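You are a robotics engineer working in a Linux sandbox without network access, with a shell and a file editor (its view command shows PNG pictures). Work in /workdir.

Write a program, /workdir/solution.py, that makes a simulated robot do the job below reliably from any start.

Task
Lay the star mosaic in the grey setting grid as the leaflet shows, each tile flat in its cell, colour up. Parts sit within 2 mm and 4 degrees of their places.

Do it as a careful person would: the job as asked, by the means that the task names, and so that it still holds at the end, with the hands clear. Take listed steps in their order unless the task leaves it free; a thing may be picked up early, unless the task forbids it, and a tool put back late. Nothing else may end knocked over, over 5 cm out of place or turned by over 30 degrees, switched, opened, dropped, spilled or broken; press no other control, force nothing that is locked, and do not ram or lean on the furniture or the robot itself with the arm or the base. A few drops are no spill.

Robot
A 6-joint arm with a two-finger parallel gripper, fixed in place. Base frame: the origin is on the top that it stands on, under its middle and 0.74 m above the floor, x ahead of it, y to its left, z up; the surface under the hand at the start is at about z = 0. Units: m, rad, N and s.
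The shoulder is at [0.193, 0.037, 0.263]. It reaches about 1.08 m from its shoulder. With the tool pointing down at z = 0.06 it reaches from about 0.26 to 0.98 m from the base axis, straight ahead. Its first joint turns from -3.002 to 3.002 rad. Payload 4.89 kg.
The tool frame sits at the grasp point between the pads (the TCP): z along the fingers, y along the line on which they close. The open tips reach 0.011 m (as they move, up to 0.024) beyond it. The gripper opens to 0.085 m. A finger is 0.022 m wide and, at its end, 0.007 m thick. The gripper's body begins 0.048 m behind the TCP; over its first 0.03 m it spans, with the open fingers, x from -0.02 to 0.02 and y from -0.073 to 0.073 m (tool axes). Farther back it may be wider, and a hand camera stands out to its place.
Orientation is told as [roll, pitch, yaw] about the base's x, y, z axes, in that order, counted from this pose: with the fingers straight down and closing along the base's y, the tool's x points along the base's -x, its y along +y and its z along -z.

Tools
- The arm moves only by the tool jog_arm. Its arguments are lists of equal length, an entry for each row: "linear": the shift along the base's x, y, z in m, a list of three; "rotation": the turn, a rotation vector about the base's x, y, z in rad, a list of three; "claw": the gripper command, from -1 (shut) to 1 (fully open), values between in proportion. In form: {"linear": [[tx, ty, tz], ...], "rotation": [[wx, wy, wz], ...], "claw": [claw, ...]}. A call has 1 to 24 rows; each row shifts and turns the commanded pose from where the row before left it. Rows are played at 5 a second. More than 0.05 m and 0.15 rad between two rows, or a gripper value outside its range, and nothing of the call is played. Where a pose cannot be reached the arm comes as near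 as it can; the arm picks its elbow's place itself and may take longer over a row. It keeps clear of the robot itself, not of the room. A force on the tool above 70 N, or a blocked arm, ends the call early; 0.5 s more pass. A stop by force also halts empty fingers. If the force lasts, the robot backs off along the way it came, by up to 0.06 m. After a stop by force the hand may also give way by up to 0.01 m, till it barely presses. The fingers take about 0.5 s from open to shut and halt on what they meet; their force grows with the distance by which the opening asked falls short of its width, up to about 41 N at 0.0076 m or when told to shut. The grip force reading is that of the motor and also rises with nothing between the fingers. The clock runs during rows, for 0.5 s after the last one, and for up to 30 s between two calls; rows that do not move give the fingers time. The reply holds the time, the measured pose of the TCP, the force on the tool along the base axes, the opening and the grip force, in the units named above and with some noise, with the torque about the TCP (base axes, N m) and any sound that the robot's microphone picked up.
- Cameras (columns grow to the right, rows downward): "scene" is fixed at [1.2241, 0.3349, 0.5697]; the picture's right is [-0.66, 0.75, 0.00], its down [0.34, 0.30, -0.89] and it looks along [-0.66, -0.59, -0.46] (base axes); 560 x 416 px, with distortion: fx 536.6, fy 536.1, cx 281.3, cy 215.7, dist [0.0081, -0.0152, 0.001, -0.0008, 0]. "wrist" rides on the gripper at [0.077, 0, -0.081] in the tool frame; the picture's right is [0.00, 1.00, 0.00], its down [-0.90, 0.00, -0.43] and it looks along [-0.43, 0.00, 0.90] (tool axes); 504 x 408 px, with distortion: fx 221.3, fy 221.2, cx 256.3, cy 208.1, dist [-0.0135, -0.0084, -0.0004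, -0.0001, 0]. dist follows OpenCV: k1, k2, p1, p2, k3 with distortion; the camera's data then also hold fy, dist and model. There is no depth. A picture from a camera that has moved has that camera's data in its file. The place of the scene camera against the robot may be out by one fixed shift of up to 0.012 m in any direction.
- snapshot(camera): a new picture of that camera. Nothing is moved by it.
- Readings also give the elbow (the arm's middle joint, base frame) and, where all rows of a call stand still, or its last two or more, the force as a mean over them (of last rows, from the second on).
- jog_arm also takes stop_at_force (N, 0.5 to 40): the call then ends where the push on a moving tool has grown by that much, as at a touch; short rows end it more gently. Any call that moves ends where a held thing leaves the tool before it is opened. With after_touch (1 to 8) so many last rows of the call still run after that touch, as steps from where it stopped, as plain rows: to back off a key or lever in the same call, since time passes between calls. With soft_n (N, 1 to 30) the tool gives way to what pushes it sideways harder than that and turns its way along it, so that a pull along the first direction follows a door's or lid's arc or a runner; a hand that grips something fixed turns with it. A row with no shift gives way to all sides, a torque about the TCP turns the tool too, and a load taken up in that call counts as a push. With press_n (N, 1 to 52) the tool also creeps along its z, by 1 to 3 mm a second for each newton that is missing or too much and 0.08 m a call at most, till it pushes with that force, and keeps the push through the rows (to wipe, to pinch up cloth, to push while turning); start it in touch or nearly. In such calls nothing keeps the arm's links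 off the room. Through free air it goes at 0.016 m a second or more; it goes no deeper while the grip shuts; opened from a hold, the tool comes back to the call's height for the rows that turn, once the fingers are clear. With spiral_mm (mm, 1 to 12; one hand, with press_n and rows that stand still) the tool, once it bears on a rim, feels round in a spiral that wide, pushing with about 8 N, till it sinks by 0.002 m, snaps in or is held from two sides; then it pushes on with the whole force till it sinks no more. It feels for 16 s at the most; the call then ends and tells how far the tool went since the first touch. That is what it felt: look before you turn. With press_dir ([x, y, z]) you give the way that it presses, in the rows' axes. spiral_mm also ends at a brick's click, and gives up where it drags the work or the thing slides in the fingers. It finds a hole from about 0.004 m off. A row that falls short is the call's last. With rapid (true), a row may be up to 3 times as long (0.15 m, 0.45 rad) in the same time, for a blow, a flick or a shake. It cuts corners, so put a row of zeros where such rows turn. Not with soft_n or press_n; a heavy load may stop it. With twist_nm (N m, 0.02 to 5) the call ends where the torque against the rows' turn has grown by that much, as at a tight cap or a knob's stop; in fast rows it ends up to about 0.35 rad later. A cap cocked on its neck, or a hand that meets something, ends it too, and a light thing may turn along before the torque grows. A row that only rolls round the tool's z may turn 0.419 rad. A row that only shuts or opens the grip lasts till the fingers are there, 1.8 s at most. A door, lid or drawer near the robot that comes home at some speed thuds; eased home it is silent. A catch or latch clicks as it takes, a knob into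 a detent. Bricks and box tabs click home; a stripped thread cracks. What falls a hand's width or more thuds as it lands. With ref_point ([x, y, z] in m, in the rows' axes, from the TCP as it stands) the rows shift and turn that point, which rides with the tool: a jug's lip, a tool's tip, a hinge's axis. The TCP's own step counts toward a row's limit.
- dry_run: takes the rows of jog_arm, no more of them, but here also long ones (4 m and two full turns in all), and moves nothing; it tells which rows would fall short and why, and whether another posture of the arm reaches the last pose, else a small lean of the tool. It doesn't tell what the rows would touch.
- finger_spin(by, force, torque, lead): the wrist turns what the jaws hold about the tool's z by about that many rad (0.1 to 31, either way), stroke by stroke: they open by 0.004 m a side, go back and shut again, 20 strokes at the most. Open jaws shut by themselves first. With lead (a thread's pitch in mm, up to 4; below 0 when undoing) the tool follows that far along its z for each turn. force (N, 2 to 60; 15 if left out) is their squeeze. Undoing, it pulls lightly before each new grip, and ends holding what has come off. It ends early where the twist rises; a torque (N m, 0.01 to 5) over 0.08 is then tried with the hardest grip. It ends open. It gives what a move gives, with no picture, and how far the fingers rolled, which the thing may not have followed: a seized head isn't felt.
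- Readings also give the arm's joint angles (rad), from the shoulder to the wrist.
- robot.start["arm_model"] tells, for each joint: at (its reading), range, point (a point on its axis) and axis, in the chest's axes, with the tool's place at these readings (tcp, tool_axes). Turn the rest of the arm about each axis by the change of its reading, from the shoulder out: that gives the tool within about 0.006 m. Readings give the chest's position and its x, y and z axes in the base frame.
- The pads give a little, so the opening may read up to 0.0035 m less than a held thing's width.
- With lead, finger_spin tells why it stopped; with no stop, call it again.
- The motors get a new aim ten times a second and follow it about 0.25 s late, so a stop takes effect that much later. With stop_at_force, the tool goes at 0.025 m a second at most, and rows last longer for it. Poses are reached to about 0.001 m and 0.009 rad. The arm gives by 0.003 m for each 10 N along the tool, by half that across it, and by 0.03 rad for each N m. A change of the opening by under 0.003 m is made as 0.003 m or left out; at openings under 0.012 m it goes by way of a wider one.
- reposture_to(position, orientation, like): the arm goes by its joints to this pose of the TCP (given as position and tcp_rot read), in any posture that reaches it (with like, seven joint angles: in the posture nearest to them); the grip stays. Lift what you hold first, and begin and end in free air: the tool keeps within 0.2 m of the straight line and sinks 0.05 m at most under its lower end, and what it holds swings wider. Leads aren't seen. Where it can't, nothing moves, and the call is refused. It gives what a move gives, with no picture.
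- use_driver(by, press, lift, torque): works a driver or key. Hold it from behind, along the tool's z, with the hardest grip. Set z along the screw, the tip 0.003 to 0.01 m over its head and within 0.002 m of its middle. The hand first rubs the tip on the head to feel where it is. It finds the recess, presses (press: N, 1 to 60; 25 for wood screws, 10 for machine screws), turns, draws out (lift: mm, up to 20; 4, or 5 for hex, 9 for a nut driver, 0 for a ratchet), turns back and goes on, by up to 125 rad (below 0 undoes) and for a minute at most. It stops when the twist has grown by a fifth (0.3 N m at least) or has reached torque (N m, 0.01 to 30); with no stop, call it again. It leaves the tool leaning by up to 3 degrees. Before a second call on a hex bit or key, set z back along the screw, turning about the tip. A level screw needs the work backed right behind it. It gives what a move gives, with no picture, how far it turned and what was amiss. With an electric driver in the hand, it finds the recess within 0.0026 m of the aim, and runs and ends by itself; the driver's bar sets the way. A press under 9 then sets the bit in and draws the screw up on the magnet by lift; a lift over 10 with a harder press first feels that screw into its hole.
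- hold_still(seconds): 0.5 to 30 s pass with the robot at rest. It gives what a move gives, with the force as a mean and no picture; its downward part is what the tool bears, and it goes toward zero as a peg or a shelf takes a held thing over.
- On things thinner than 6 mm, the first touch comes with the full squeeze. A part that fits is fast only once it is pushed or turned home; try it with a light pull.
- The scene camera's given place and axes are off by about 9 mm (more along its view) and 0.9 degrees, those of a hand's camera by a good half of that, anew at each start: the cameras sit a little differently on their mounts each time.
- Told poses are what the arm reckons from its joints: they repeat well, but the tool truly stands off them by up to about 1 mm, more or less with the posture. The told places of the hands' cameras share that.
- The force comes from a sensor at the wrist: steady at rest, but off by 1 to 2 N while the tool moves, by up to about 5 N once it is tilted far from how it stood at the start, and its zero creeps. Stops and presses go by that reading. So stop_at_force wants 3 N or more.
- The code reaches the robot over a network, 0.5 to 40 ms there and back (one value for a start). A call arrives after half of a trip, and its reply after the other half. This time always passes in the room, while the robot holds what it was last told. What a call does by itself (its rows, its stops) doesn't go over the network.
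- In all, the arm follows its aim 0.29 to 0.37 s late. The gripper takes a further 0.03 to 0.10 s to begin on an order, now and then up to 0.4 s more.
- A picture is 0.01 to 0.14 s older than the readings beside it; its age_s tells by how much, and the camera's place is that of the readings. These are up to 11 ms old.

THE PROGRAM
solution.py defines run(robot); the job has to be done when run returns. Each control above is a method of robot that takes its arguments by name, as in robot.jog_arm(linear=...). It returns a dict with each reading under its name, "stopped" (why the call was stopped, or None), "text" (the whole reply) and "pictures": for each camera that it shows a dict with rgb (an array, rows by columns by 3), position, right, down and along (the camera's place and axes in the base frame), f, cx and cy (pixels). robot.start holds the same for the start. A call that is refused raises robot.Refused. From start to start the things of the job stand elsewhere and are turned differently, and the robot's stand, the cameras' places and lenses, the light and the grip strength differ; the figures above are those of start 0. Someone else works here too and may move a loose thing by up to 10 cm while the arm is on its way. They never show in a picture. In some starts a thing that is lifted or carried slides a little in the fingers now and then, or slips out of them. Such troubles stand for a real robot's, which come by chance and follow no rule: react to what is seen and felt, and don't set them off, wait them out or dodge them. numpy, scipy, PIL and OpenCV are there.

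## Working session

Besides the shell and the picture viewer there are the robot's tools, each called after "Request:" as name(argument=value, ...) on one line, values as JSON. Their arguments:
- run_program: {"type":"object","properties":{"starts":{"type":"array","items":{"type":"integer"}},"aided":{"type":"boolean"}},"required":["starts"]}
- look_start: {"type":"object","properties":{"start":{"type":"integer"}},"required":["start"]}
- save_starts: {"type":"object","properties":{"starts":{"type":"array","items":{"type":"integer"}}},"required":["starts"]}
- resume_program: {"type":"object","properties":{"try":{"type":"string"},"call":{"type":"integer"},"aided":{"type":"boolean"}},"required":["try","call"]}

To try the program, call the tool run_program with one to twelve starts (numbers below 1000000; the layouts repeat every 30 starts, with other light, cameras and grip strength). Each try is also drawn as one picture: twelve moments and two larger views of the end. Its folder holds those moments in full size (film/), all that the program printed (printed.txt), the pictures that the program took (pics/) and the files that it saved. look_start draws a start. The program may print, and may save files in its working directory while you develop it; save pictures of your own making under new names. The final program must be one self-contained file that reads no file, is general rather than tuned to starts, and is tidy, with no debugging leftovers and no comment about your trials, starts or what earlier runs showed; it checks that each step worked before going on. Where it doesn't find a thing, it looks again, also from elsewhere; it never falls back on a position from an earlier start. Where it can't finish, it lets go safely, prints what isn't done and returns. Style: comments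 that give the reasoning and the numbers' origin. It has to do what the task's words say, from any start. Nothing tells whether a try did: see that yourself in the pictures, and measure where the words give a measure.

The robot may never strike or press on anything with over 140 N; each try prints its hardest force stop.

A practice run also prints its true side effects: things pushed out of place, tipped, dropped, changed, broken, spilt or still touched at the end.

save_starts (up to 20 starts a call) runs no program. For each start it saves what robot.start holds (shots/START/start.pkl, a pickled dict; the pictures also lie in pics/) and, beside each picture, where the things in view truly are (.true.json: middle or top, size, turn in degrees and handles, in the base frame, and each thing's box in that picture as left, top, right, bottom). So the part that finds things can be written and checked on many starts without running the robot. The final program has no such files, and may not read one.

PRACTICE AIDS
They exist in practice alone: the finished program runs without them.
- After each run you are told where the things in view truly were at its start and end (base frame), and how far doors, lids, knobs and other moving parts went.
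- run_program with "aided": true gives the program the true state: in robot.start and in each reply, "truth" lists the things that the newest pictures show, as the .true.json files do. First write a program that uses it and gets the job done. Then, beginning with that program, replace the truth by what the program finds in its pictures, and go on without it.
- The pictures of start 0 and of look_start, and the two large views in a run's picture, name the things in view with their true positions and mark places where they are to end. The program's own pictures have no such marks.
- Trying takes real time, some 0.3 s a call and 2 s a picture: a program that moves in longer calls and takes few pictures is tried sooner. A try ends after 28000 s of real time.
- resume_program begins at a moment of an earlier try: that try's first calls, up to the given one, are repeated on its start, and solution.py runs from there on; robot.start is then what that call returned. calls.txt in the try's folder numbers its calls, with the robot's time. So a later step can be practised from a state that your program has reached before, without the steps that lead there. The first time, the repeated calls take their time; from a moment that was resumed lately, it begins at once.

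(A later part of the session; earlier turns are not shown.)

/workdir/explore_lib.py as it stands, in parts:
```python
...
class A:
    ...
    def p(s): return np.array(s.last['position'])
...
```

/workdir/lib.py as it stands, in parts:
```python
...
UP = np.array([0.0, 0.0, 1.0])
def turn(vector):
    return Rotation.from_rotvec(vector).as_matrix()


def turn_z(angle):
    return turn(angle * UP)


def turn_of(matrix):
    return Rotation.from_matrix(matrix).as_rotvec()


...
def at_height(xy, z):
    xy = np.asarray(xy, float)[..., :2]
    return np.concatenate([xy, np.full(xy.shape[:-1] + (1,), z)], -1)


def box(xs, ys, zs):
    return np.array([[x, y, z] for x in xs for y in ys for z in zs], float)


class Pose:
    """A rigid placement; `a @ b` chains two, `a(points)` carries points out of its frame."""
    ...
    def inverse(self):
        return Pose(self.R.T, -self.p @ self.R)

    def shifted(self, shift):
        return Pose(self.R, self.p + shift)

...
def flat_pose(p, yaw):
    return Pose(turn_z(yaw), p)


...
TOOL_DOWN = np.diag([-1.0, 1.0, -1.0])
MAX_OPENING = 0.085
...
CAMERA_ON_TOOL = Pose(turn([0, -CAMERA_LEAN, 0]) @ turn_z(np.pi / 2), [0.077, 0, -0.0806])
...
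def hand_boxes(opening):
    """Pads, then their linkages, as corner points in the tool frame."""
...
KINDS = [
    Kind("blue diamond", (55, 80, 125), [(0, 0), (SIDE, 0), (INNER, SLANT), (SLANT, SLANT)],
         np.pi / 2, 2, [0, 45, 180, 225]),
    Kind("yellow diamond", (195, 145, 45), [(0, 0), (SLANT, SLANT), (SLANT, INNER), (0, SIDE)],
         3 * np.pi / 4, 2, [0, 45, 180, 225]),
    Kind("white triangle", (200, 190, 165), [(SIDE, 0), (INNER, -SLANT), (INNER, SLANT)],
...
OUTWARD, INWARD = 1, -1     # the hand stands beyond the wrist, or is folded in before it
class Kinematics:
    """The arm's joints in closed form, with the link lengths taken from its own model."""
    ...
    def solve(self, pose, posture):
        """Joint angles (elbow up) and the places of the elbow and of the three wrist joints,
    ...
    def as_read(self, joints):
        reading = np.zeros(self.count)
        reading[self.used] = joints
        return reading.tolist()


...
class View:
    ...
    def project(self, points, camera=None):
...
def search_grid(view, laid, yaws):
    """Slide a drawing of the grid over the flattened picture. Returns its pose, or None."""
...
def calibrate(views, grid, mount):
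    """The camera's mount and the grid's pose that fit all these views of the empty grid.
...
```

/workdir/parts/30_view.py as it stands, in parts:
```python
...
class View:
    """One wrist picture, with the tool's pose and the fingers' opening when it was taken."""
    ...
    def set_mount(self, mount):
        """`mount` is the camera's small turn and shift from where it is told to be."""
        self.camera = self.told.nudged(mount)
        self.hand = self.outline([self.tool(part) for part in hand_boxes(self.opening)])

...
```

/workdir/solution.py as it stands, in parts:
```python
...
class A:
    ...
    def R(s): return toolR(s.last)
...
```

```bash
cd /workdir && cat parts/30_view.py parts/40_grid.py; cat mont.py; cat solution.py
```

```text
# ---------------------------------------------------------------- pictures
class View:
    """One wrist picture, with the tool's pose and the fingers' opening when it was taken."""

    def __init__(self, picture, opening, mount):
        self.rgb = np.asarray(picture["rgb"], np.float32)
        self.size = np.array(self.rgb.shape[1::-1])
        self.focal = np.array([picture["f"], picture.get("fy", picture["f"])])
        self.centre = np.array([picture["cx"], picture["cy"]])
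        self.dist = np.array(picture.get("dist", np.zeros(5)), float)
        axes = np.column_stack([picture["right"], picture["down"], picture["along"]])
        self.told = Pose(Rotation.from_matrix(axes).as_matrix(), picture["position"])
        self.tool = self.told @ CAMERA_ON_TOOL.inverse()
        self.opening = opening
        self.set_mount(mount)

    def set_mount(self, mount):
        """`mount` is the camera's small turn and shift from where it is told to be."""
        self.camera = self.told.nudged(mount)
        self.hand = self.outline([self.tool(part) for part in hand_boxes(self.opening)])

    def project(self, points, camera=None):
        camera = camera or self.camera
        local = (points - camera.p) @ camera.R
        depth = np.maximum(local[..., 2], 1e-3)
        # Far outside the picture the distortion polynomial would fold points back into it.
        x, y = np.clip(local[..., 0] / depth, -50, 50), np.clip(local[..., 1] / depth, -50, 50)
        r2 = np.minimum(x * x + y * y, 3.0)
        k1, k2, p1, p2, k3 = self.dist
        radial = 1 + r2 * (k1 + r2 * (k2 + r2 * k3))
        return np.stack([x * radial + 2 * p1 * x * y + p2 * (r2 + 2 * x * x),
                         y * radial + 2 * p2 * x * y + p1 * (r2 + 2 * y * y)],
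                        -1) * self.focal + self.centre

    def on_level(self, pixels, z):
        """Where the rays through these pixels meet the level z."""
        ideal = (np.asarray(pixels, float).reshape(-1, 1, 2) - self.centre) / self.focal
        rays = at_height(cv2.undistortPoints(ideal, np.eye(3), self.dist)[:, 0], 1.0)
        rays = rays @ self.camera.R.T
        return self.camera.p + rays * (z - self.camera.p[2]) / np.minimum(rays[:, 2:], -0.05)

    def outline(self, solids, margin=0):
        """The mask of the pixels that these convex solids cover."""
        mask = np.zeros(self.rgb.shape[:2], np.uint8)
        for solid in solids:
            if ((solid - self.camera.p) @ self.camera.R[:, 2]).min() > 0.01:
                hull = cv2.convexHull(np.int32(self.project(solid) * 8))
                cv2.fillConvexPoly(mask, hull, 1, shift=3)
        return grown(mask, margin)

    def shows(self, pixels, hidden, border=3):
        inside = np.all((pixels > border) & (pixels < self.size - 1 - border), -1)
        index = np.where(inside[..., None], np.rint(pixels), 0).astype(int)
        return inside & (hidden[index[..., 1], index[..., 0]] == 0)

    def profiles(self, image, pixels, normals, steps):
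        """The image across edges: a row for each pixel, averaged over 3 px along the edge."""
        along = normals[:, ::-1] * [-1, 1]
        centre = pixels[:, None] + steps[None, :, None] * normals[:, None]
        rows = [np.float32(centre + shift * along[:, None]) for shift in (-1, 0, 1)]
        return sum(cv2.remap(image, row[..., 0], row[..., 1], cv2.INTER_CUBIC,
                             borderMode=cv2.BORDER_REPLICATE) for row in rows) / 3

    def across(self, points, outward, along):
        """Unit normals in the picture of edges through `points`, turned to the outer side."""
        pixels = self.project(points)
        tangent = unit(self.project(points + 1e-3 * along) - pixels)
        normals = tangent[:, ::-1] * [-1, 1]
        side = ((self.project(points + 1e-3 * outward) - pixels) * normals).sum(1)
        return normals * np.where(side < 0, -1, 1)[:, None]

    def from_above(self, centre, half, step, z):
        """The picture laid flat on the level z (rows go along y), and where it is valid."""
        ticks = np.arange(-half, half + step / 2, step)
        world = at_height(np.stack(np.meshgrid(ticks + centre[0], ticks + centre[1]), -1), z)
        pixels = np.float32(self.project(world))
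        flat = cv2.remap(self.rgb, pixels[..., 0], pixels[..., 1], cv2.INTER_LINEAR)
        return flat, self.shows(pixels, grown(self.hand, 4)), world


def grown(mask, margin):
    if margin == 0:
        return mask
    return cv2.dilate(mask, cv2.getStructuringElement(cv2.MORPH_ELLIPSE, (2 * margin + 1,) * 2))


PROFILE_STEP = 0.25


def profile_steps(reach):
    return np.arange(-reach - 0.75, reach + 0.76, PROFILE_STEP)


def peak_places(slopes, steps, index):
    """Sub-sample places of the peaks `index` in rows of slopes, and whether they are peaks."""
    rows = np.arange(len(slopes))
    index = np.clip(index, 1, slopes.shape[1] - 2)
    before, peak, after = (slopes[rows, index + k] for k in (-1, 0, 1))
    shift = 0.5 * (before - after) / np.minimum(before - 2 * peak + after, -1e-6)
    return (steps[2:-2][index] + PROFILE_STEP * np.clip(shift, -1, 1), peak,
            (peak >= before) & (peak >= after))


# ---------------------------------------------------------------- finding the grid
RIB_EDGE, PLATE_EDGE, WOOD_EDGE = 0, 1, 2


def grid_edges():
    """Sample points on the grid's edges: foot, crest, outward direction and sort of edge.
    A rib shows as a dark band, bounded on each side by its foot or its crest."""
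    rows = []
    for start, end in at_height(RIBS, 0.0):
        for outward in np.outer((1, -1), np.cross(unit(end - start), UP)):
            for share in np.linspace(0.22, 0.78, max(2, int(np.linalg.norm(end - start) / 0.008))):
                point = start + share * (end - start)
                rows.append((point + RIB_FOOT * outward,
                             point + RIB_TOP * outward + RIB_HIGH * UP, outward, RIB_EDGE))
    for sort, half, z in ((PLATE_EDGE, PLATE_HALF, 0.0), (WOOD_EDGE, WOOD_HALF, -WOOD_BELOW)):
        for y in np.linspace(-0.93, 0.93, 24) * half:
            rows.append(((half, y, z), (half, y, z), (1, 0, 0), sort))
    feet, crests, outwards, sorts = (np.array(column, float) for column in zip(*rows))
    return [np.vstack([part @ quarter.T for quarter in QUARTERS])
            for part in (feet, crests, outwards)] + [np.tile(sorts, 4)]


GRID_EDGES = grid_edges()


def grid_matches(view, grid, hidden, reach):
    """Seek each edge point within `reach` px of where the grid's pose puts it.
    Returns (model points, pixels found, normals) and the number of points sought."""
    feet, crests, outwards, sorts = GRID_EDGES
    world, outward = grid(feet), outwards @ grid.R.T
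    normals = view.across(world, outward, np.cross(outward, UP))
    by_crest = ((view.project(grid(crests)) - view.project(world)) * normals).sum(1) > 0
    points = np.where(by_crest[:, None], crests, feet)
    pixels = view.project(grid(points))
    sight = view.camera.p - world
    # The plate's and the wood's edges are sharp only where their side walls face away.
    sought = (view.shows(pixels, hidden) & (unit(sight)[:, 2] > 0.45)
              & ((sorts == RIB_EDGE) | ((sight * outward).sum(1) < -0.01)))
    points, pixels, normals, sorts = (a[sought] for a in (points, pixels, normals, sorts))
    if len(points) == 0:
        return (points, pixels, normals), 0
    steps = profile_steps(reach)
    rgb = view.profiles(view.rgb, pixels, normals, steps)
    # Outward, the floor is lighter than a rib, wood less blue than the plate, and the table
    # less yellow than the wood, in shadow and in glare alike.
    weights = np.array([(1 / 3, 1 / 3, 1 / 3), (0.5, 0, -1), (0, -1, 0.5)])[sorts.astype(int)]
    rising = (rgb * weights[:, None]).sum(2)
    slopes = rising[:, 4:] - rising[:, :-4]
    place, height, is_peak = peak_places(slopes, steps, slopes.argmax(1))
    found = is_peak & (height > 4)
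    return (points[found], (pixels + place[:, None] * normals)[found], normals[found]), len(points)


def misfits(view, matches, pose, camera=None):
    points, pixels, normals = matches
    return ((view.project(pose(points), camera) - pixels) * normals).sum(1)


def refine_grid(view, grid, hidden, reaches, spread):
    """The grid's yaw, x, y and z from one view, held to `grid` within about `spread`.
    Also returns the share and the number of the edge points that then fit."""
    prior, step = grid, np.zeros(4)
    scale = np.array([spread / PLATE_HALF, spread, spread, min(spread, 0.002)])
    hidden = grown(hidden, 3)
    for reach in reaches:
        matches, sought = grid_matches(view, grid, hidden, reach)
        if len(matches[0]) < 12:
            return prior, 0.0, 0

        def residuals(x):
            pose = prior.nudged(np.r_[0, 0, x * scale])
            return np.r_[misfits(view, matches, pose) / max(0.3, reach / 4), x]

        fit = least_squares(residuals, step, loss="cauchy")
        step = fit.x
        grid = prior.nudged(np.r_[0, 0, step * scale])
    fitting = int((np.abs(misfits(view, matches, grid)) < 0.7).sum())
    return grid, fitting / sought, fitting


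def grid_drawing(laid, yaw, step):
    """The grid as seen from above with the tiles `laid` in it, in rough colours."""
    fine = step / 3
    half = 3 * int(0.124 / step) + 1
    image = np.full((2 * half + 1, 2 * half + 1, 3), (85, 62, 52), np.float32)

    def spots(points):
        return np.int32(((at_height(points, 0) @ turn_z(yaw).T)[:, :2] / fine + half) * 8)

    for size, rgb in ((WOOD_HALF, (135, 110, 75)), (PLATE_HALF, (150, 150, 140))):
        square = size * np.array([(1, 1), (-1, 1), (-1, -1), (1, -1)])
        cv2.fillConvexPoly(image, spots(square), rgb, shift=3)
    for kind, index in laid:
        cv2.fillConvexPoly(image, spots(kind.cells[index](kind.corners)), kind.rgb.tolist(),
                           shift=3)
    ribs = [spots(at_height(rib, 0) @ quarter.T) for quarter in QUARTERS for rib in RIBS]
    cv2.polylines(image, ribs, False, (45, 45, 45), max(1, round(0.003 / fine)), shift=3)
    return cv2.resize(image, None, fx=1 / 3, fy=1 / 3, interpolation=cv2.INTER_AREA)


def detail(image, valid=None):
    """What is left of a picture without its slow shading, on a ratio scale."""
    image = np.log(np.maximum(image, 0) + 20)
    weight = np.ones(image.shape[:2], np.float32) if valid is None else np.float32(valid)
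    weight = weight[..., None]
    level = cv2.GaussianBlur(image * weight, (0, 0), 3) / (
        cv2.GaussianBlur(weight, (0, 0), 3)[..., None] + 1e-6)
    return cv2.GaussianBlur((image - level) * weight, (0, 0), 0.7)


def search_grid(view, laid, yaws):
    """Slide a drawing of the grid over the flattened picture. Returns its pose, or None."""
    step = 0.0025
    below = view.on_level([view.centre], FLOOR_Z)[0]
    flat, valid, world = view.from_above(below, 0.6, step, FLOOR_Z + RIB_HIGH / 2)
    flat = detail(flat, valid)
    best = (0.0,)
    for yaw in yaws:
        drawing = detail(grid_drawing(laid, yaw, step))
        # A floor under the picture's energy keeps blank regions from scoring.
        energy = cv2.matchTemplate((flat ** 2).sum(2), np.ones(drawing.shape[:2], np.float32),
                                   cv2.TM_CCORR)
        own = (drawing ** 2).sum()
        scores = cv2.matchTemplate(flat, drawing, cv2.TM_CCORR) / np.sqrt(
            own * np.maximum(energy, 0.05 * own))
        row, column = np.unravel_index(scores.argmax(), scores.shape)
        half = drawing.shape[0] // 2
        best = max(best, (scores[row, column], yaw, *world[row + half, column + half, :2]))
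    if best[0] < 0.3:
        return None
    return flat_pose([best[2], best[3], FLOOR_Z], best[1])


def calibrate(views, grid, mount):
    """The camera's mount and the grid's pose that fit all these views of the empty grid.
    Also returns the share of the edge points that fit."""
    x = np.r_[mount, np.zeros(6)]
    # Priors: the stated errors of the mount; the grid is level and at its height to a hair.
    scale = np.array([0.015] * 3 + [0.007] * 3 + [0.002, 0.002, 1, 1, 1, 0.002])
    matches = []
    for view in views:
        view.set_mount(mount)
        own, share, _ = refine_grid(view, grid, grown(view.hand, 8), (10, 7, 4, 2.5), 0.02)
        matches.append(grid_matches(view, own, grown(view.hand, 12), 2.5 if share > 0.3 else 8)[0])
    for reach in (4, 2.5, 1.5, 1.5):
        def residuals(x):
            pose = grid.nudged(x[6:])
            return np.concatenate([misfits(view, own, pose, view.told.nudged(x[:6]))
                                   / max(0.3, reach / 4) for view, own in zip(views, matches)]
                                  + [3 * x / scale])

        x = least_squares(residuals, x, loss="soft_l1", x_scale=1e-3).x
        for view in views:
            view.set_mount(x[:6])
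        found = [grid_matches(view, grid.nudged(x[6:]), grown(view.hand, 4), reach)
                 for view in views]
        matches = [own for own, _ in found]
    grid = grid.nudged(x[6:])
    fitting = sum((np.abs(misfits(view, own, grid)) < 0.7).sum()
                  for view, own in zip(views, matches))
    return x[:6], grid, fitting / max(1, sum(sought for _, sought in found))
import sys,cv2,numpy as np
def mont(files,cols,out,scale=1.0):
    ims=[cv2.imread(f) if isinstance(f,str) else f for f in files]
    ims=[cv2.resize(i,None,fx=scale,fy=scale,interpolation=cv2.INTER_CUBIC) for i in ims]
    h=max(i.shape[0] for i in ims); w=max(i.shape[1] for i in ims)
    rows=(len(ims)+cols-1)//cols
    M=np.zeros((rows*h,cols*w,3),np.uint8)
    for k,i in enumerate(ims):
        M[(k//cols)*h:(k//cols)*h+i.shape[0],(k%cols)*w:(k%cols)*w+i.shape[1]]=i
    cv2.imwrite(out,M)
if __name__=='__main__':
    mont(sys.argv[4:],int(sys.argv[2]),sys.argv[1],float(sys.argv[3]))
"""Lay the star mosaic: 24 tiles into the setting grid, in the leaflet's order.

The ribs of the grid are only 4 mm high and the tiles stand 3 mm apart, so no finger fits
between two of them. Each tile is therefore pinched by its top few millimetres, measured in
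the hand against the grid in one picture, lowered until the fingers are just over its
neighbours, and let go into its cell. All measuring is done with the wrist camera, whose
mount is first calibrated on the grid. Units: m, rad, N.
"""
import cv2
import numpy as np
from scipy.ndimage import map_coordinates
from scipy.optimize import least_squares
from scipy.spatial.transform import Rotation

UP = np.array([0.0, 0.0, 1.0])


def turn(vector):
    return Rotation.from_rotvec(vector).as_matrix()


def turn_z(angle):
    return turn(angle * UP)


def turn_of(matrix):
    return Rotation.from_matrix(matrix).as_rotvec()


def unit(vector):
    return vector / np.maximum(np.linalg.norm(vector, axis=-1, keepdims=True), 1e-12)


def wrap(angle, period=2 * np.pi):
    return (angle + period / 2) % period - period / 2


def at_height(xy, z):
    xy = np.asarray(xy, float)[..., :2]
    return np.concatenate([xy, np.full(xy.shape[:-1] + (1,), z)], -1)


def box(xs, ys, zs):
    return np.array([[x, y, z] for x in xs for y in ys for z in zs], float)


class Pose:
    """A rigid placement; `a @ b` chains two, `a(points)` carries points out of its frame."""

    def __init__(self, R, p):
        self.R, self.p = R, np.array(p, float)

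    def __matmul__(self, other):
        return Pose(self.R @ other.R, self(other.p))

    def __call__(self, points):
        return np.asarray(points) @ self.R.T + self.p

    def inverse(self):
        return Pose(self.R.T, -self.p @ self.R)

    def shifted(self, shift):
        return Pose(self.R, self.p + shift)

    def nudged(self, step):
        """Turned by step[:3] and shifted by step[3:6], both in its own axes."""
        return Pose(self.R @ turn(step[:3]), self(step[3:6]))

    @property
    def tilt(self):
        """The angle between its z axis and the vertical line."""
        return np.arccos(min(1.0, abs(self.R[2, 2])))


def flat_pose(p, yaw):
    return Pose(turn_z(yaw), p)


# ---------------------------------------------------------------- the hand (maker's figures)
TOOL_DOWN = np.diag([-1.0, 1.0, -1.0])
MAX_OPENING = 0.085
PAD_HALF, PAD_THICK, PAD_LONG = 0.011, 0.007, 0.0375
CAMERA_LEAN = np.arcsin(0.43)
CAMERA_ON_TOOL = Pose(turn([0, -CAMERA_LEAN, 0]) @ turn_z(np.pi / 2), [0.077, 0, -0.0806])


def tip_reach(opening):
    """How far the finger tips stand beyond the TCP. They swing on 57 mm links, which gives
    the stated 11 mm when fully open and 24 mm at the most, near 12 mm of opening."""
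    link = 0.05715
    return 0.0243 - link + np.sqrt(link ** 2 - (opening / 2 - 0.006) ** 2)


def hand_boxes(opening):
    """Pads, then their linkages, as corner points in the tool frame."""
    tip, half = tip_reach(opening), opening / 2
    pads = [box((-PAD_HALF, PAD_HALF), (s * half, s * (half + PAD_THICK)), (tip - PAD_LONG, tip))
            for s in (1, -1)]
    links = [np.vstack([
        box((-0.014, 0.014), (s * (half + 0.003), s * (half + 0.015)), (tip - 0.022,)),
        box((-0.02, 0.02), (s * half, s * (half + 0.031)), (tip - 0.042,)),
        box((-0.02, 0.02), (s * 0.005, s * 0.073), (-0.075,))]) for s in (1, -1)]
    return pads + links


# ---------------------------------------------------------------- the grid and the tiles
# The grid's frame lies in the middle of its floor. The star is made of 45 degree rhombi of
# side 46 mm; that fixes every cell but the 21 mm wide border. The tiles are 3 mm smaller
# than their cells. Ribs, plate and wooden base were measured with the camera and by touch.
SIDE = 0.046
SLANT = SIDE / np.sqrt(2)
INNER = SIDE + SLANT
OUTER = INNER + 0.021
RIB_FOOT, RIB_TOP, RIB_HIGH = 0.0010, 0.0006, 0.004
PLATE_HALF, WOOD_HALF, WOOD_BELOW = 0.110, 0.120, 0.0049
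FLOOR_Z = 0.0245
TILE_THICK, GLAZE_THICK, BOARD_THICK = 0.016, 0.003, 0.009
JOINT = 0.003
QUARTERS = [turn_z(k * np.pi / 2) for k in range(4)]

# One quarter of the ribs; the other three are the same, turned.
RIBS = np.array([
    [(0, 0), (SIDE, 0)], [(0, 0), (SLANT, SLANT)],
    [(SIDE, 0), (INNER, SLANT)], [(SIDE, 0), (INNER, -SLANT)],
    [(SLANT, SLANT), (INNER, SLANT)], [(SLANT, SLANT), (SLANT, INNER)],
    [(INNER, -INNER), (INNER, -SLANT)], [(INNER, -SLANT), (INNER, SLANT)],
    [(INNER, SLANT), (INNER, INNER)], [(INNER, INNER), (INNER, OUTER)],
    [(OUTER, -INNER), (OUTER, -SLANT)], [(OUTER, -SLANT), (OUTER, SLANT)],
    [(OUTER, SLANT), (OUTER, INNER)]])


class Kind:
    """One sort of tile. Its frame lies in the coloured face, z out of it, at the point that
    is gripped, with y along the line on which the fingers close."""

    def __init__(self, name, rgb, cell, closing, symmetry, grips):
        self.name, self.rgb = name, np.array(rgb, float)
        corners = at_height(cell, 0.0)
        normals = np.cross(unit(np.roll(corners, -1, 0) - corners), UP)
        before = np.roll(normals, 1, 0)
        corners -= JOINT / 2 * (normals + before) / (1 + (normals * before).sum(1))[:, None]
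        corners = corners @ turn_z(closing - np.pi / 2)
        middle = (corners.max(0) + corners.min(0)) / 2
        self.corners = corners - middle
        first = flat_pose(turn_z(closing - np.pi / 2) @ middle + TILE_THICK * UP,
                          closing - np.pi / 2)
        self.cells = [Pose(quarter, np.zeros(3)) @ first for quarter in QUARTERS]
        self.symmetry = symmetry
        self.grips = grips
        self.width = np.ptp(self.corners[:, 1])
        self.radius = np.linalg.norm(self.corners, axis=1).max()
        self.area = cv2.contourArea(np.float32(self.corners[:, :2] * 1000)) / 1e6
        self.solid = np.vstack([self.corners, self.corners - TILE_THICK * UP])


# The leaflet's steps 2 to 6, each with its cell in the first quarter (corners anticlockwise).
# In its view from above, blue lies anticlockwise of each axis and yellow clockwise of it.
KINDS = [
    Kind("blue diamond", (55, 80, 125), [(0, 0), (SIDE, 0), (INNER, SLANT), (SLANT, SLANT)],
         np.pi / 2, 2, [0, 45, 180, 225]),
    Kind("yellow diamond", (195, 145, 45), [(0, 0), (SLANT, SLANT), (SLANT, INNER), (0, SIDE)],
         3 * np.pi / 4, 2, [0, 45, 180, 225]),
    Kind("white triangle", (200, 190, 165), [(SIDE, 0), (INNER, -SLANT), (INNER, SLANT)],
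         0.0, 1, [0, 180]),
    Kind("red square", (150, 55, 45),
         [(SLANT, SLANT), (INNER, SLANT), (INNER, INNER), (SLANT, INNER)],
         0.0, 4, [0, 90, 180, 270]),
    Kind("green bar", (60, 100, 70),
         [(INNER, -INNER), (OUTER, -INNER), (OUTER, OUTER), (INNER, OUTER)], 0.0, 2, [0, 180]),
]


# ---------------------------------------------------------------- kinematics
OUTWARD, INWARD = 1, -1     # the hand stands beyond the wrist, or is folded in before it


class Kinematics:
    """The arm's joints in closed form, with the link lengths taken from its own model."""

    def __init__(self, start):
        model = start["arm_model"]
        axes = np.array(model["axis"], float)
        self.used = np.flatnonzero(np.linalg.norm(axes, axis=1) > 0.5)
        self.count = len(axes)
        points, axes = np.array(model["point"])[self.used], axes[self.used]
        self.low, self.high = np.array(model["range"])[self.used].T
        self.shoulder = points[0] + start["chest position"]
        self.upper, self.fore = (np.linalg.norm(np.cross(points[k + 1] - points[k], axes[1]))
                                 for k in (1, 2))
        self.aside = (points[4] - points[0]) @ axes[1]
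        self.wrist = abs((points[5] - points[4]) @ axes[4])
        self.hand = (model["tcp"] - points[4]) @ axes[5]

    def solve(self, pose, posture):
        """Joint angles (elbow up) and the places of the elbow and of the three wrist joints,
        or None where the links cannot meet."""
        x, z = pose.R[:, 0], pose.R[:, 2]
        last = pose.p - self.hand * z
        dx, dy, _ = last - self.shoulder
        radius = np.hypot(dx, dy)
        if radius <= self.aside:
            return None
        swing = np.arctan2(dy, dx) - np.arcsin(self.aside / radius)
        ahead = np.array([np.cos(swing), np.sin(swing), 0.0])
        side = np.array([-ahead[1], ahead[0], 0.0])
        axis = posture * unit(np.cross(side, z))
        middle = last + self.wrist * axis
        first = middle - self.aside * side
        out, up = (first - self.shoulder) @ ahead, first[2] - self.shoulder[2]
        cosine = (out ** 2 + up ** 2 - self.upper ** 2 - self.fore ** 2) / (
            2 * self.upper * self.fore)
        if abs(cosine) >= 1:
            return None
        bend = np.arccos(cosine)
        lift = np.arctan2(out, up) - np.arctan2(self.fore * np.sin(bend),
                                                self.upper + self.fore * cosine)
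        centre = (self.low[3] + self.high[3]) / 2
        pitch = centre + wrap(lift + bend - np.arctan2(axis[2], -axis @ ahead) - centre)
        roll = np.arctan2(np.cross(axis, x) @ z, axis @ x)
        joints = np.array([swing, lift, bend, pitch, posture * np.arccos(side @ z), roll])
        elbow = self.shoulder + self.upper * (np.sin(lift) * ahead + np.cos(lift) * UP)
        return joints, np.array([elbow, first, middle, last])

    def allows(self, joints):
        """Inside the ranges with a margin. The elbow stays 0.15 rad from straight, and short
        of 2.75 rad, just past which the wrist meets the shoulder."""
        return (np.all(joints > self.low + 0.08) and np.all(joints < self.high - 0.08)
                and 0.15 < joints[2] < 2.75 and abs(joints[5]) < 2.9
                and 0.45 < abs(joints[4]) < np.pi - 0.45)

    def as_read(self, joints):
        reading = np.zeros(self.count)
        reading[self.used] = joints
        return reading.tolist()
import numpy as np, cv2, pickle, time
from scipy.spatial.transform import Rotation as Rot
R0=np.diag([-1.,1,-1])
def toolR(r): return Rot.from_euler('xyz',r['tcp_rot']).as_matrix()@R0
class A:
    def __init__(s,robot):
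        s.r=robot; s.last=robot.start; s.claw=1.0; s.log=[]
    @property
    def p(s): return np.array(s.last['position'])
    @property
    def R(s): return toolR(s.last)
    def go(s,p,R=None,claw=None,step=0.045,**kw):
        if claw is not None: s.claw=claw
        R=s.R if R is None else R
        d=np.array(p)-s.p; w=Rot.from_matrix(R@s.R.T).as_rotvec()
        n=int(max(1,np.ceil(np.linalg.norm(d)/step),np.ceil(np.linalg.norm(w)/0.14)))
        k=n
        while k>0:
            m=min(k,24); k-=m
            s.last=s.r.jog_arm(linear=[list(d/n)]*m,rotation=[list(w/n)]*m,claw=[s.claw]*m,**kw)
            if s.last['stopped']: print('STOP',s.last['stopped']); break
        print('go',np.round(p,4),s.last['position'],s.last['tcp_rot'],s.last['t'],s.last['wrist_force'],s.last['gripper_width'],list(s.last.get('pictures',{})))
        return s.last
    def snap(s,cam='wrist'):
        r=s.r.snapshot(camera=cam); s.log.append(r); 
        if 'position' in r: s.last=r
        return r
    def save(s): pickle.dump(s.log,open('log.pkl','wb'))
def yawR(y,pitch=0,roll=0):
    return Rot.from_euler('z',y,degrees=True).as_matrix()@Rot.from_euler('y',pitch,degrees=True).as_matrix()@Rot.from_euler('x',roll,degrees=True).as_matrix()@R0
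def camgo(a,c,R):
    a.go(np.array(c)-R@np.array([0.077,0,-0.081]),R)
import re
def run(robot):
    a=A(robot); import io,contextlib; K=Kinematics(robot.start)
    def go(*x,**k):
        with contextlib.redirect_stdout(io.StringIO()): a.go(*x,**k)
    def edge(p,R,dirn,claw=0):
        d=np.array(p)-a.p; w=Rot.from_matrix(R@a.R.T).as_rotvec(); dirn=np.array(dirn,float)
        lin=[list(d/2)]*2+[list(dirn*.01)]*22
        r=robot.dry_run(linear=lin,rotation=[list(w/2)]*2+[[0,0,0]]*22,claw=[claw]*24)
        m=re.search(r'\(row (\d+): ([^;]*); short by ([\d.]+)',r['text'])
        if not m: return 'free'
        k=int(m.group(1)); return '%.0f%s'%(1000*abs((np.array(p)+dirn*((k-2)*.01-float(m.group(3))))@dirn),'' if 'body' in m.group(2) else m.group(2)[:7])
    go([.36,-.1,.3],yawR(0))
    for z in (.22,.18,.15):
        go([.36,-.1,z],yawR(-90)); q=K.as_read(K.solve(Pose(yawR(90),[.36,-.1,z]),-1)[0]); print(a.last['joint angles'],np.round(q,2))
        try:
            a.last=robot.reposture_to(position=[.36,-.1,z],orientation=[0,0,1.571],like=q); print(a.last['t'],a.last['joint angles'],a.last['stopped'])
            if a.last['joint angles'][5]<0: break
        except robot.Refused as e: print('refused',e)
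    else: return
    for claw in (-.5,1):
      for yaw in (90,45,0,135,180,225):
        go([.36,-.1,.15],yawR(90),claw=claw)
        go([.36,-.1,.15],yawR(yaw),claw=claw)
        print('claw',claw,'yaw',yaw,a.last['joint angles'][4:],[(z,edge([.36,-.1,z],yawR(yaw),[-1,0,0],claw)) for z in (.04,.06,.085,.13)],'y0',edge([.36,0,.06],yawR(yaw),[-1,0,0],claw),flush=True)
    go([.36,-.1,.2],yawR(90))
    q=K.as_read(K.solve(Pose(yawR(-90),[.36,-.1,.2]),1)[0])
    a.last=robot.reposture_to(position=[.36,-.1,.2],orientation=[0,0,-1.571],like=q); print(a.last['t'],a.last['joint angles'],a.last['stopped'])
```

View /workdir/start0/pics/000_scene.png

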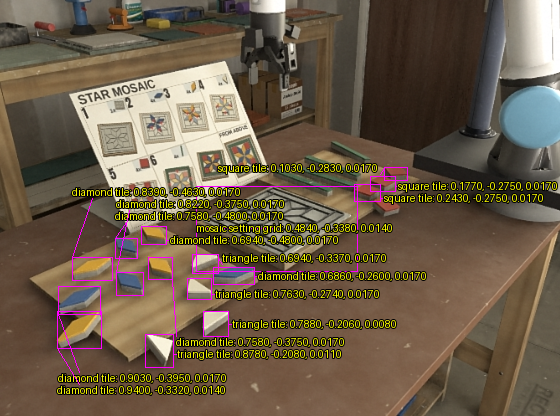

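View /workdir/start0/pics/000_wrist.png

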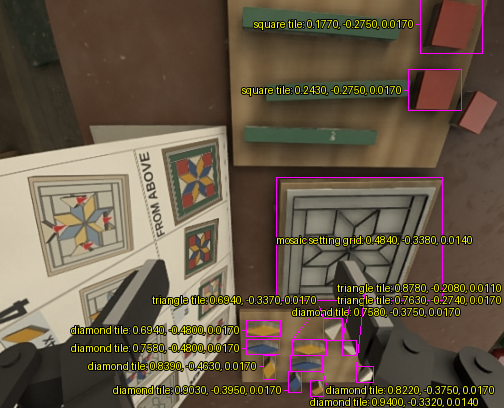

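```bash
cd /workdir && df -h . | tail -1; du -sh runs; ls runs/004_start0 runs/004_start0/pics | head -20; cat runs/004_start0/calls.txt | head -5; python3 - <<'E'
import pickle,json
s=pickle.load(open('shots/3/start.pkl','rb'))
print(s.keys()); p=s['pictures']['wrist']; print({k:(v if k!='rgb' else v.shape) for k,v in p.items()})
import glob
f=sorted(glob.glob('shots/3/pics/*true.json')); print(f); t=json.load(open(f[0])); print(t if isinstance(t,dict) and len(str(t))<600 else str(t)[:700])
E
```

```text
/dev/vda        252G  1.5G   80G   2% /
88M	runs
runs/004_start0:
calls.txt
film
film.png
log.pkl
pics
printed.txt
solution.py

runs/004_start0/pics:
000_scene.json
000_scene.png
000_wrist.json
000_wrist.png
003_wrist.json
003_wrist.png
005_wrist.json
005_wrist.png
008_wrist.json
008_wrist.png
1 1.7 s jog_arm
2 3.4 s jog_arm
3 3.5 s snapshot
4 4.5 s hold_still
5 4.5 s snapshot
dict_keys(['stopped', 'text', 't', 'position', 'tcp_rot', 'wrist_force', 'wrist_torque', 'gripper_width', 'grip_force', 'joint angles', 'elbow', 'chest position', 'chest axes', 'pictures', 'arm_model'])
{'position': array([ 0.014 , -0.621 ,  0.3839]), 'right': array([-8.e-04,  1.e+00,  1.e-03]), 'down': array([9.025e-01, 3.000e-04, 4.307e-01]), 'along': array([ 0.4307,  0.0012, -0.9025]), 'f': 221.3, 'cx': 256.3, 'cy': 208.1, 'fy': 221.2, 'dist': array([-0.0135, -0.0084, -0.0004, -0.0001,  0.    ]), 'model': 'radial', 'age_s': 0.08, 'rgb': (408, 504, 3)}
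['shots/3/pics/000_scene.true.json', 'shots/3/pics/000_wrist.true.json']
{'time_s': 0.0, 'things': [{'name': 'mosaic setting grid', 'centre': [0.411, -0.444, 0.014], 'size': [0.24, 0.24, 0.029], 'yaw': 96.0, 'tilt': 0, 'foot_top_z': [0.0, 0.029], 'box': [113, 211, 298, 312]}, {'name': 'diamond tile', 'centre': [0.275, -0.644, 0.017], 'size': [0.032, 0.072, 0.016], 'yaw': 92.0, 'tilt': 0, 'foot_top_z': [0.009, 0.025], 'box': [193, 191, 221, 206]}, {'name': 'diamond tile', 'centre': [0.17, -0.708, 0.017], 'size': [0.032, 0.072, 0.016], 'yaw': 87.0, 'tilt': 0, 'foot_top_z': [0.009, 0.025], 'box': [216, 172, 242, 185]}, {'name': 'diamond tile', 'centre': [0.275, -0.772, 0.017], 'size': [0.032, 0.072, 0.016], 'yaw': 91.0, 'tilt': 0, 'foot_top_z': [0.009, 0.025], 'box'
```

```bash
cd /workdir && python3 - <<'E'
import re
p='parts/20_kinematics.py'; s=open(p).read()
s=s.replace('''    def allows(self, joints):''','''    def pose_at(self, joints):
        swing, lift, bend, pitch, fold, roll = joints
        ahead = np.array([np.cos(swing), np.sin(swing), 0.0])
        side = np.array([-ahead[1], ahead[0], 0.0])
        first = self.shoulder + sum(length * (np.sin(angle) * ahead + np.cos(angle) * UP)
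                                    for length, angle in ((self.upper, lift),
                                                          (self.fore, lift + bend)))
        axis = -np.cos(lift + bend - pitch) * ahead + np.sin(lift + bend - pitch) * UP
        z = np.cos(fold) * side + np.sin(fold) * np.cross(axis, side)
        x = np.cos(roll) * axis + np.sin(roll) * np.cross(z, axis)
        return Pose(np.column_stack([x, np.cross(z, x), z]),
                    first + self.aside * side - self.wrist * axis + self.hand * z)

    def allows(self, joints):''')
open(p,'w').write(s)

p='parts/30_view.py'; s=open(p).read()
s=s.replace('''    """One wrist picture, with the tool's pose and the fingers' opening when it was taken."""

    def __init__(self, picture, opening, mount):''','''    """One picture, with the readings of the tool and its fingers when it was taken."""

    def __init__(self, picture, reading, mount=None):''')
s=s.replace('''        self.tool = self.told @ CAMERA_ON_TOOL.inverse()
        self.opening = opening
        self.set_mount(mount)
''','''        self.tool = tool_pose(reading)
        self.opening = reading["gripper_width"]
        if mount is not None:
            # The wrist camera's axes tell the tool's turn more finely than the reading does.
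            self.tool = Pose(self.told.R @ CAMERA_ON_TOOL.R.T, self.tool.p)
            self.told = self.tool @ CAMERA_ON_TOOL
        self.set_mount(np.zeros(6) if mount is None else mount)
''')
open(p,'w').write(s)

p='parts/10_geometry.py'; s=open(p).read()
s=s.replace('''def tip_reach(opening):''','''def tool_pose(reading):
    return Pose(Rotation.from_euler("xyz", reading["tcp_rot"]).as_matrix() @ TOOL_DOWN,
                reading["position"])


def tip_reach(opening):''')
s=s.replace('from scipy.spatial.transform','from scipy.spatial import ConvexHull\nfrom scipy.spatial.transform')
open(p,'w').write(s)
E
cat > parts/50_arm.py <<'E'


# ---------------------------------------------------------------- moving
class Trouble(Exception):
    """A step did not work out; the hand is safe and the step may be tried anew."""


# Whatever travels stays this high: the laid tiles reach 41 mm, a stray one on them 57 mm.
TRAVEL_Z = 0.062
# The hand behind the fingers (body, camera and the box opposite it), as seen in pictures.
HAND_BULK = np.vstack([box((-0.04, 0, 0.04), (-0.05, 0, 0.05), (-0.08, -0.12, -0.16)),
                       box((-0.068, 0.07, 0.1), (-0.016, 0.016), (-0.062, -0.1))])
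JOINT_RADIUS = 0.06


class Room:
    """What the arm must keep clear of, each a convex solid with a margin: the robot's own
    pedestal, the slab on it and its column, and later the leaflet."""

    def __init__(self, shoulder):
        self.solids = []
        ring = np.array([turn_z(k * np.pi / 6)[:, 0] for k in range(12)])
        self.add(np.vstack([0.11 * ring, 0.11 * ring + 0.07 * UP]), 0.005)
        self.add(box((-0.2, 0.16), (-0.21, 0.14), (0.07, 0.10)), 0.005)
        column = at_height(shoulder, 0.1) + 0.075 * ring
        self.add(np.vstack([column, column + 0.24 * UP]), 0.005)

    def add(self, corners, margin):
        self.solids.append(ConvexHull(corners).equations - [0, 0, 0, margin])

    def distance(self, points):
        """No more than each point's distance to the nearest solid; negative inside one."""
        return np.min([(points @ planes[:, :3].T + planes[:, 3]).max(1)
                       for planes in self.solids], 0)


class Arm:
    """The robot with its newest readings. Rows add up on the commanded pose, so that is
    kept track of as `aim`. `load` holds the corners of a carried tile, in the tool frame."""

    def __init__(self, robot):
        self.robot = robot
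        self.kinematics = Kinematics(robot.start)
        self.room = Room(self.kinematics.shoulder)
        self.mount = np.zeros(6)
        self.load = np.zeros((0, 3))
        self.asked = MAX_OPENING
        self.note(robot.start)
        self.aim = self.pose

    def note(self, reading):
        self.reading = reading
        self.pose = tool_pose(reading)
        self.opening = reading["gripper_width"]
        self.force = np.array(reading["wrist_force"])
        self.joints = np.array(reading["joint angles"])[self.kinematics.used]
        self.posture = OUTWARD if self.joints[4] > 0 else INWARD

    def look(self):
        picture = self.robot.snapshot(camera="wrist")["pictures"]["wrist"]
        return View(picture, self.reading, self.mount)

    def rows(self, poses, step, swing):
        """Shifts and turns that lead from the commanded pose through `poses`."""
        rows = []
        for before, after in zip([self.aim] + poses, poses):
            change = np.r_[after.p - before.p, turn_of(after.R @ before.R.T)]
            count = int(max(np.linalg.norm(change[:3]) / step,
                            np.linalg.norm(change[3:]) / swing)) + 1
            rows += [change / count] * count
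        return np.array(rows)

    def arguments(self, rows):
        return dict(linear=rows[:, :3].tolist(), rotation=rows[:, 3:].tolist(),
                    claw=[2 * self.asked / MAX_OPENING - 1] * len(rows))

    def move(self, poses, opening=None, step=0.045, touch=None):
        """Go through `poses` in straight lines. With `touch` (N), stop where the push has
        grown by that much. Returns whether the arm was stopped on the way."""
        if opening is not None:
            self.asked = float(np.clip(opening, 0, MAX_OPENING))
        # A last row at rest lets the arm, which follows 0.35 s late, settle for the readings.
        rows = np.vstack([self.rows(poses, step, 0.13), np.zeros(6)])
        options = {} if touch is None else dict(stop_at_force=touch)
        for first in range(0, len(rows), 24):
            self.note(self.robot.jog_arm(**self.arguments(rows[first:first + 24]), **options))
            if self.reading["stopped"]:
                self.aim = self.pose
                return True
        self.aim = poses[-1]
        if np.linalg.norm(self.aim.p - self.pose.p) > 0.005:
            self.aim = self.pose
            return True
        return False

    def grip(self, opening):
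        self.move([self.aim], opening)

    def outline(self, opening):
        return np.vstack(hand_boxes(opening) + [HAND_BULK, self.load])

    def clear_joints(self, pose, posture, outline):
        """The joint angles for this pose if the arm can stand there, else None."""
        solution = self.kinematics.solve(pose, posture)
        if solution is None or not self.kinematics.allows(solution[0]):
            return None
        joints, (elbow, *wrist) = solution
        return joints if self.is_clear(pose, elbow, wrist, outline) else None

    def is_clear(self, pose, elbow, wrist, outline):
        links = np.vstack([np.linspace(elbow, wrist[0], 5), wrist])
        return (self.room.distance(pose(outline)).min() > 0 and links[:, 2].min() > 2 * JOINT_RADIUS
                and self.room.distance(links).min() > JOINT_RADIUS)

    def in_reach(self, poses):
        """The robot's own word on this path, which also covers its links meeting each other."""
        picked = [poses[k] for k in np.unique(np.linspace(0, len(poses) - 1, 12).astype(int))]
        rows = self.rows(picked, 1.0, 2.0)
        return "fall short" not in self.robot.dry_run(**self.arguments(rows))["text"]

    def paths(self, target, outline):
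        """Clear paths to `target` in the present posture, the lowest first. They follow the
        joints' straight line, so the wrist unwinds within its range, but at a set height."""
        ends = [self.kinematics.solve(pose, self.posture) for pose in (self.aim, target)]
        if None in ends:
            return
        first, last = (joints for joints, _ in ends)
        count = int(max(np.abs(last - first).max() / 0.11,
                        np.linalg.norm(target.p - self.aim.p) / 0.035)) + 1
        shares = np.arange(1, count + 1) / count
        poses = [self.kinematics.pose_at(first + share * (last - first)) for share in shares]
        for floor in (TRAVEL_Z, 0.12, 0.2, 0.31):
            path = []
            for share, pose in zip(np.r_[0, shares], [self.aim] + poses):
                z = max(self.aim.p[2] + share * (target.p[2] - self.aim.p[2]),
                        floor - (outline @ pose.R[2]).min())
                path.append(Pose(pose.R, at_height(pose.p, z)))
            if all(self.clear_joints(pose, self.posture, outline) is not None
                   for pose in path[1:] + [target]):
                # The arm cuts corners, so it rests a row where the path turns up or down.
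                rise = [path[0]] * 2 if path[0].p[2] > self.aim.p[2] + 0.004 else []
                sink = [path[-1], target] if path[-1].p[2] > target.p[2] + 0.004 else []
                yield rise + path[1:] + sink

    def travel(self, target, posture, opening=None, then=()):
        """Go to `target` by a clear path, provided that the poses `then` can follow it.
        Returns whether there was such a path."""
        outline = self.outline(self.opening if opening is None else opening)
        if any(self.clear_joints(pose, posture, outline) is None for pose in (target, *then)):
            return False
        if posture != self.posture and not self.change_posture(posture):
            return False
        for path in self.paths(target, outline):
            if self.in_reach(path + list(then)):
                if self.move(path, opening):
                    raise Trouble("the arm was stopped on its way")
                return True
        return False

    def change_posture(self, posture):
        """Fold the wrist over at the nearest place where its swing is clear of everything."""
        outline = self.outline(self.opening)
        places = [(bearing, radius) for bearing in np.arange(-1.4, 1.41, 0.2)
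                  for radius in (0.36, 0.44)]
        for bearing, radius in sorted(places, key=lambda place: abs(place[0] - self.joints[0])):
            point = at_height(self.kinematics.shoulder, 0.2) + radius * turn_z(bearing)[:, 0]
            poses = [Pose(turn_z(bearing - side * np.pi / 2) @ TOOL_DOWN, point)
                     for side in (self.posture, posture)]
            first, last = (self.clear_joints(pose, side, outline)
                           for pose, side in zip(poses, (self.posture, posture)))
            if first is None or last is None:
                continue
            swing = [self.kinematics.pose_at(joints) for joints in np.linspace(first, last, 13)]
            if min(self.room.distance(pose(outline)).min() for pose in swing) < 0.03:
                continue
            if not self.travel(poses[0], self.posture):
                continue
            try:
                self.note(self.robot.reposture_to(
                    position=point.tolist(), like=self.kinematics.as_read(last),
                    orientation=Rotation.from_matrix(poses[1].R @ TOOL_DOWN).as_euler("xyz").tolist()))
            except self.robot.Refused:
                continue
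            self.aim = self.pose
            return self.posture == posture
        return False
E
cat > dev_record.py <<'E'


class Recorder:
    def __init__(s, robot):
        s.r = robot; s.start = robot.start; s.Refused = robot.Refused
        s.log = [("start", {}, s.strip(robot.start))]
    def strip(s, r):
        r = dict(r)
        if "pictures" in r:
            r["pictures"] = {k: {**v, "rgb": cv2.imencode(".png", v["rgb"], [cv2.IMWRITE_PNG_COMPRESSION, 1])[1]} for k, v in r["pictures"].items()}
        return r
    def __getattr__(s, name):
        def call(**kw):
            try:
                r = getattr(s.r, name)(**kw)
            except s.Refused as e:
                s.log.append((name, kw, {"refused": str(e)})); raise
            s.log.append((name, kw, s.strip(r)))
            return r
        return call
    def mark(s, *a):
        s.log.append(("mark", {}, a))
    def save(s):
        import pickle
        pickle.dump(s.log, open("log.pkl", "wb"))


_run = run
def run(robot):
    rec = Recorder(robot)
    try:
        _run(rec)
    finally:
        rec.save()
E
cat > replay.py <<'E'
import pickle,glob,cv2,numpy as np
def unstrip(r):
    if isinstance(r,dict) and 'pictures' in r:
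        r=dict(r); r['pictures']={k:{**v,'rgb':cv2.imdecode(v['rgb'],1)} for k,v in r['pictures'].items()}
    return r
def load(tag):
    return pickle.load(open(glob.glob('/workdir/runs/%s*/log.pkl'%tag)[0],'rb'))
def shots(tag):
    """(index, last reading, snapshot reply, last mark)"""
    log=load(tag); out=[]; reading=log[0][2]; mark=None
    for i,(n,kw,r) in enumerate(log):
        if n=='mark': mark=r
        elif n=='snapshot': out.append((i,reading,unstrip(r),mark))
        elif 'position' in r: reading=r
    return out
class End(BaseException): pass
class Replay:
    class Refused(Exception): pass
    def __init__(s,tag):
        s.log=[e for e in load(tag) if e[0]!='mark']; s.start=unstrip(s.log[0][2]); s.i=0
    def mark(s,*a): pass
    def __getattr__(s,name):
        def call(**kw):
            s.i+=1
            if s.i>=len(s.log) or s.log[s.i][0]!=name: raise End('diverged at %d: %s'%(s.i,name))
            r=s.log[s.i][2]
            if 'refused' in r: raise s.Refused(r['refused'])
            return unstrip(r)
        return call
E
cat > build.sh <<'E'
# build.sh [experiment file]: lib.py = the parts; solution.py = parts + experiment + recorder
cd /workdir; cat parts/[0-9]*.py > lib.py
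if [ -n "$1" ]; then cat lib.py $1 dev_record.py > solution.py; fi
E
sh build.sh; python3 - <<'E'
import sys; sys.path.insert(0,'/workdir')
from lib import *
import pickle
s=pickle.load(open('shots/3/start.pkl','rb')); K=Kinematics(s)
for po in (1,-1):
    P=Pose(turn([.2,.1,.5])@TOOL_DOWN,[.4,-.2,.1]); j=K.solve(P,po)[0]; Q=K.pose_at(j); print(np.round(j,2),np.abs(Q.R-P.R).max(),Q.p)
print(K.low,K.high,K.hand,K.wrist,K.aside)
for side in (1,-1):
    P=Pose(turn_z(-side*np.pi/2)@TOOL_DOWN,[.42,0,.2]); print(np.round(K.solve(P,side)[0],2))
a,b=[K.solve(Pose(turn_z(-side*np.pi/2)@TOOL_DOWN,[.42,0,.2]),side)[0] for side in (1,-1)]
for j in np.linspace(a,b,7): print(np.round(K.pose_at(j).p,2),np.round(K.pose_at(j).R[:,2],2),np.round(K.pose_at(j).R[:,0],2))
E
```

```text
[-0.88  0.23  2.29  2.3   1.58 -1.38] 1.1102230246251565e-16 [ 0.4 -0.2  0.1]
[-0.88  0.65  1.75 -0.97 -1.58  1.76] 1.1102230246251565e-16 [ 0.4 -0.2  0.1]
[-2.96706 -1.65806  0.03491 -1.15192 -2.96706 -3.05433] [2.96706 1.95477 2.86234 4.76475 2.96706 3.05433] 0.24202139999999997 0.1000669 0.1339946
[-0.38 -0.18  2.41  2.23  1.57  1.19]
[-0.38  0.28  1.92 -0.94 -1.57  1.19]
[ 0.42 -0.    0.2 ] [ 0.  0. -1.] [-0.  1.  0.]
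[0.39 0.14 0.22] [-0.22  0.63 -0.75] [0.22 0.78 0.59]
[0.42 0.23 0.3 ] [-0.08  0.96 -0.25] [0.65 0.24 0.72]
[0.51 0.22 0.35] [0.37 0.93 0.  ] [ 0.86 -0.35  0.37]
[0.58 0.16 0.3 ] [ 0.72  0.64 -0.25] [ 0.65 -0.76 -0.08]
[0.54 0.08 0.22] [ 0.59  0.3  -0.75] [ 0.22 -0.95 -0.22]
[ 0.42 -0.    0.2 ] [ 0.  0. -1.] [-0. -1. -0.]
```

```bash
cd /workdir && cat > exp1.py <<'E'


def sight_pose(point, distance, yaw, lean=0.0, roll=0.0, off=0.2):
    R = turn_z(yaw) @ turn([roll, 0, 0]) @ turn([0, lean, 0]) @ TOOL_DOWN
    return Pose(R, point - R @ (distance * np.array([-np.sin(off), 0, np.cos(off)]) + CAMERA_ON_TOOL.p))


def run(robot):
    arm = Arm(robot)
    things = {}
    def learn():
        r = robot.snapshot(camera="wrist")
        for t in r["truth"] if isinstance(r["truth"], list) else r["truth"]["things"]:
            things[tuple(t["centre"])] = t
        return View(r["pictures"]["wrist"], arm.reading, arm.mount)
    arm.move([Pose(arm.pose.R, at_height(arm.pose.p, 0.38))])
    arm.room.add(np.vstack([box((.26, .72), (-.53, -.8), (0,)), box((.26, .72), (-.68,), (.26,))]), 0.02)
    for p in ([.48, -.33, 0], [.8, -.35, 0], [.25, -.4, 0]):
        print(arm.travel(sight_pose(np.array(p), .5, -.5), OUTWARD)); robot.mark("survey"); v = learn()
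        if p[0] == .48: first = v
    grid = search_grid(first, [], np.radians(np.arange(0, 90, 3)))
    print(grid.p, turn_of(grid.R))
    views = []
    for yaw, lean, roll, d in ((-2.4, 0, 0, .25), (-1.6, .3, 0, .22), (-.8, 0, .3, .25), (0, -.3, 0, .22), (.8, 0, -.3, .25), (1.6, 0, 0, .2), (2.4, .3, 0, .22), (3.2, 0, 0, .22)):
        ok = arm.travel(sight_pose(grid.p, d, yaw - .7, lean, roll), OUTWARD); print(ok, end=" ")
        if ok: robot.mark("cal"); views.append(arm.look())
    arm.mount, grid, share = calibrate(views, grid, arm.mount)
    print(np.round(arm.mount, 4), grid.p, turn_of(grid.R), share)
    robot.mark("calibrated", arm.mount, grid.R, grid.p)
    first.set_mount(arm.mount)
    todo = []
    for t in things.values():
        if t["tilt"] > 1: continue
        if t["name"].startswith("diamond"):
            u, v_ = np.rint(first.project(np.array(t["centre"]) + [0, 0, .008])).astype(int)
            if not (0 <= u < 504 and 0 <= v_ < 408): continue
            c = first.rgb[v_, u]; k = 0 if c[2] > c[0] else 1
        elif t["name"].startswith("tri"): k = 2
        elif t["name"].startswith("squ"): k = 3
        elif t["name"].startswith("bor"): k = 4
        else: continue
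        todo.append((k, t))
    for k in (0, 1, 3, 4):
      for n, t in enumerate([t for kk, t in todo if kk == k][:2]):
        kind = KINDS[k]; print(kind.name, t["centre"], t["yaw"], t["size"])
        yaw = np.radians(t["yaw"]) + (np.pi / 2 - np.pi / 8 if k < 2 else np.pi / 2 if t["size"][0] < t["size"][1] else 0)
        tile = flat_pose(np.array(t["centre"]) + [0, 0, .008], yaw)
        def tool(tile, flip, rise, w): return Pose(tile.R @ turn_z(flip) @ TOOL_DOWN, tile.p + UP * (tip_reach(w) + rise))
        w = kind.width
        for flip in (0, np.pi):
            if arm.travel(tool(tile, flip, .06, w), OUTWARD, w + .012, [tool(tile, flip, 0, w)]): break
        else: print("no"); continue
        robot.mark("pre", k, tile.R, tile.p); arm.look()
        arm.move([tool(tile, flip, .004, .012)], .012)
        s = arm.move([tool(tile, flip, -.004, .012)], step=.002, touch=4)
        top = arm.pose.p[2] - tip_reach(arm.opening)
        print(" touch", s, "%.4f" % top, arm.force, arm.reading["stopped"])
        tile = Pose(tile.R, at_height(tile.p, top))
        arm.move([tool(tile, flip, .003, .012)], w + .01)
        depth = (.0035, .0025)[n]
        s = arm.move([tool(tile, flip, -depth, w)], touch=6); print(" down", s, "%.4f" % (top - arm.pose.p[2] + tip_reach(w)), arm.force)
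        arm.grip(0.0); print(" grip", arm.opening, arm.reading["grip_force"], arm.force, arm.pose.p - arm.aim.p)
        arm.move([arm.aim.shifted(.06 * UP)]); print(" lifted", arm.opening, arm.reading["grip_force"], arm.force)
        robot.mark("lifted", k, flip, depth); arm.look()
        cell = grid @ kind.cells[n]
        for flip2 in (0, np.pi):
            if arm.travel(tool(cell, flip2, .035, w), OUTWARD, None, [tool(cell, flip2, 0, w)]): break
        else: print("no"); return
        print(" carried", arm.opening)
        robot.mark("hover", k, n, flip2, depth); arm.look()
        arm.move([tool(cell, flip2, .004, w)])
        robot.mark("low", k, n, flip2, depth); arm.look()
        s = arm.move([tool(cell, flip2, -depth - .002 if k == 0 else .0007, w)], step=.002, touch=4)
        print(" set", s, "%.4f" % (arm.pose.p[2] - tip_reach(w) - cell.p[2]), arm.force, np.round(1000 * (arm.pose.p - cell.p)[:2], 1))
        arm.grip(w + .005); print(" open", arm.opening)
        arm.move([arm.aim.shifted(.05 * UP)], .06)
        robot.mark("after", k, n); arm.look()
E
sh build.sh exp1.py; python3 -c "
import lib,numpy as np
for k in lib.KINDS: print(k.name,np.round(k.corners[:,:2]*1000,1).tolist())"
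```

```text
blue diamond [[-35.6, -14.8], [6.1, -14.8], [35.6, 14.8], [-6.1, 14.8]]
yellow diamond [[-35.6, -14.8], [6.1, -14.8], [35.6, 14.8], [-6.1, 14.8]]
white triangle [[-0.0, -14.5], [28.9, 14.5], [-28.9, 14.5]]
red square [[21.5, -21.5], [21.5, 21.5], [-21.5, 21.5], [-21.5, -21.5]]
green bar [[87.5, -9.0], [87.5, 9.0], [-87.5, 9.0], [-87.5, -9.0]]
```

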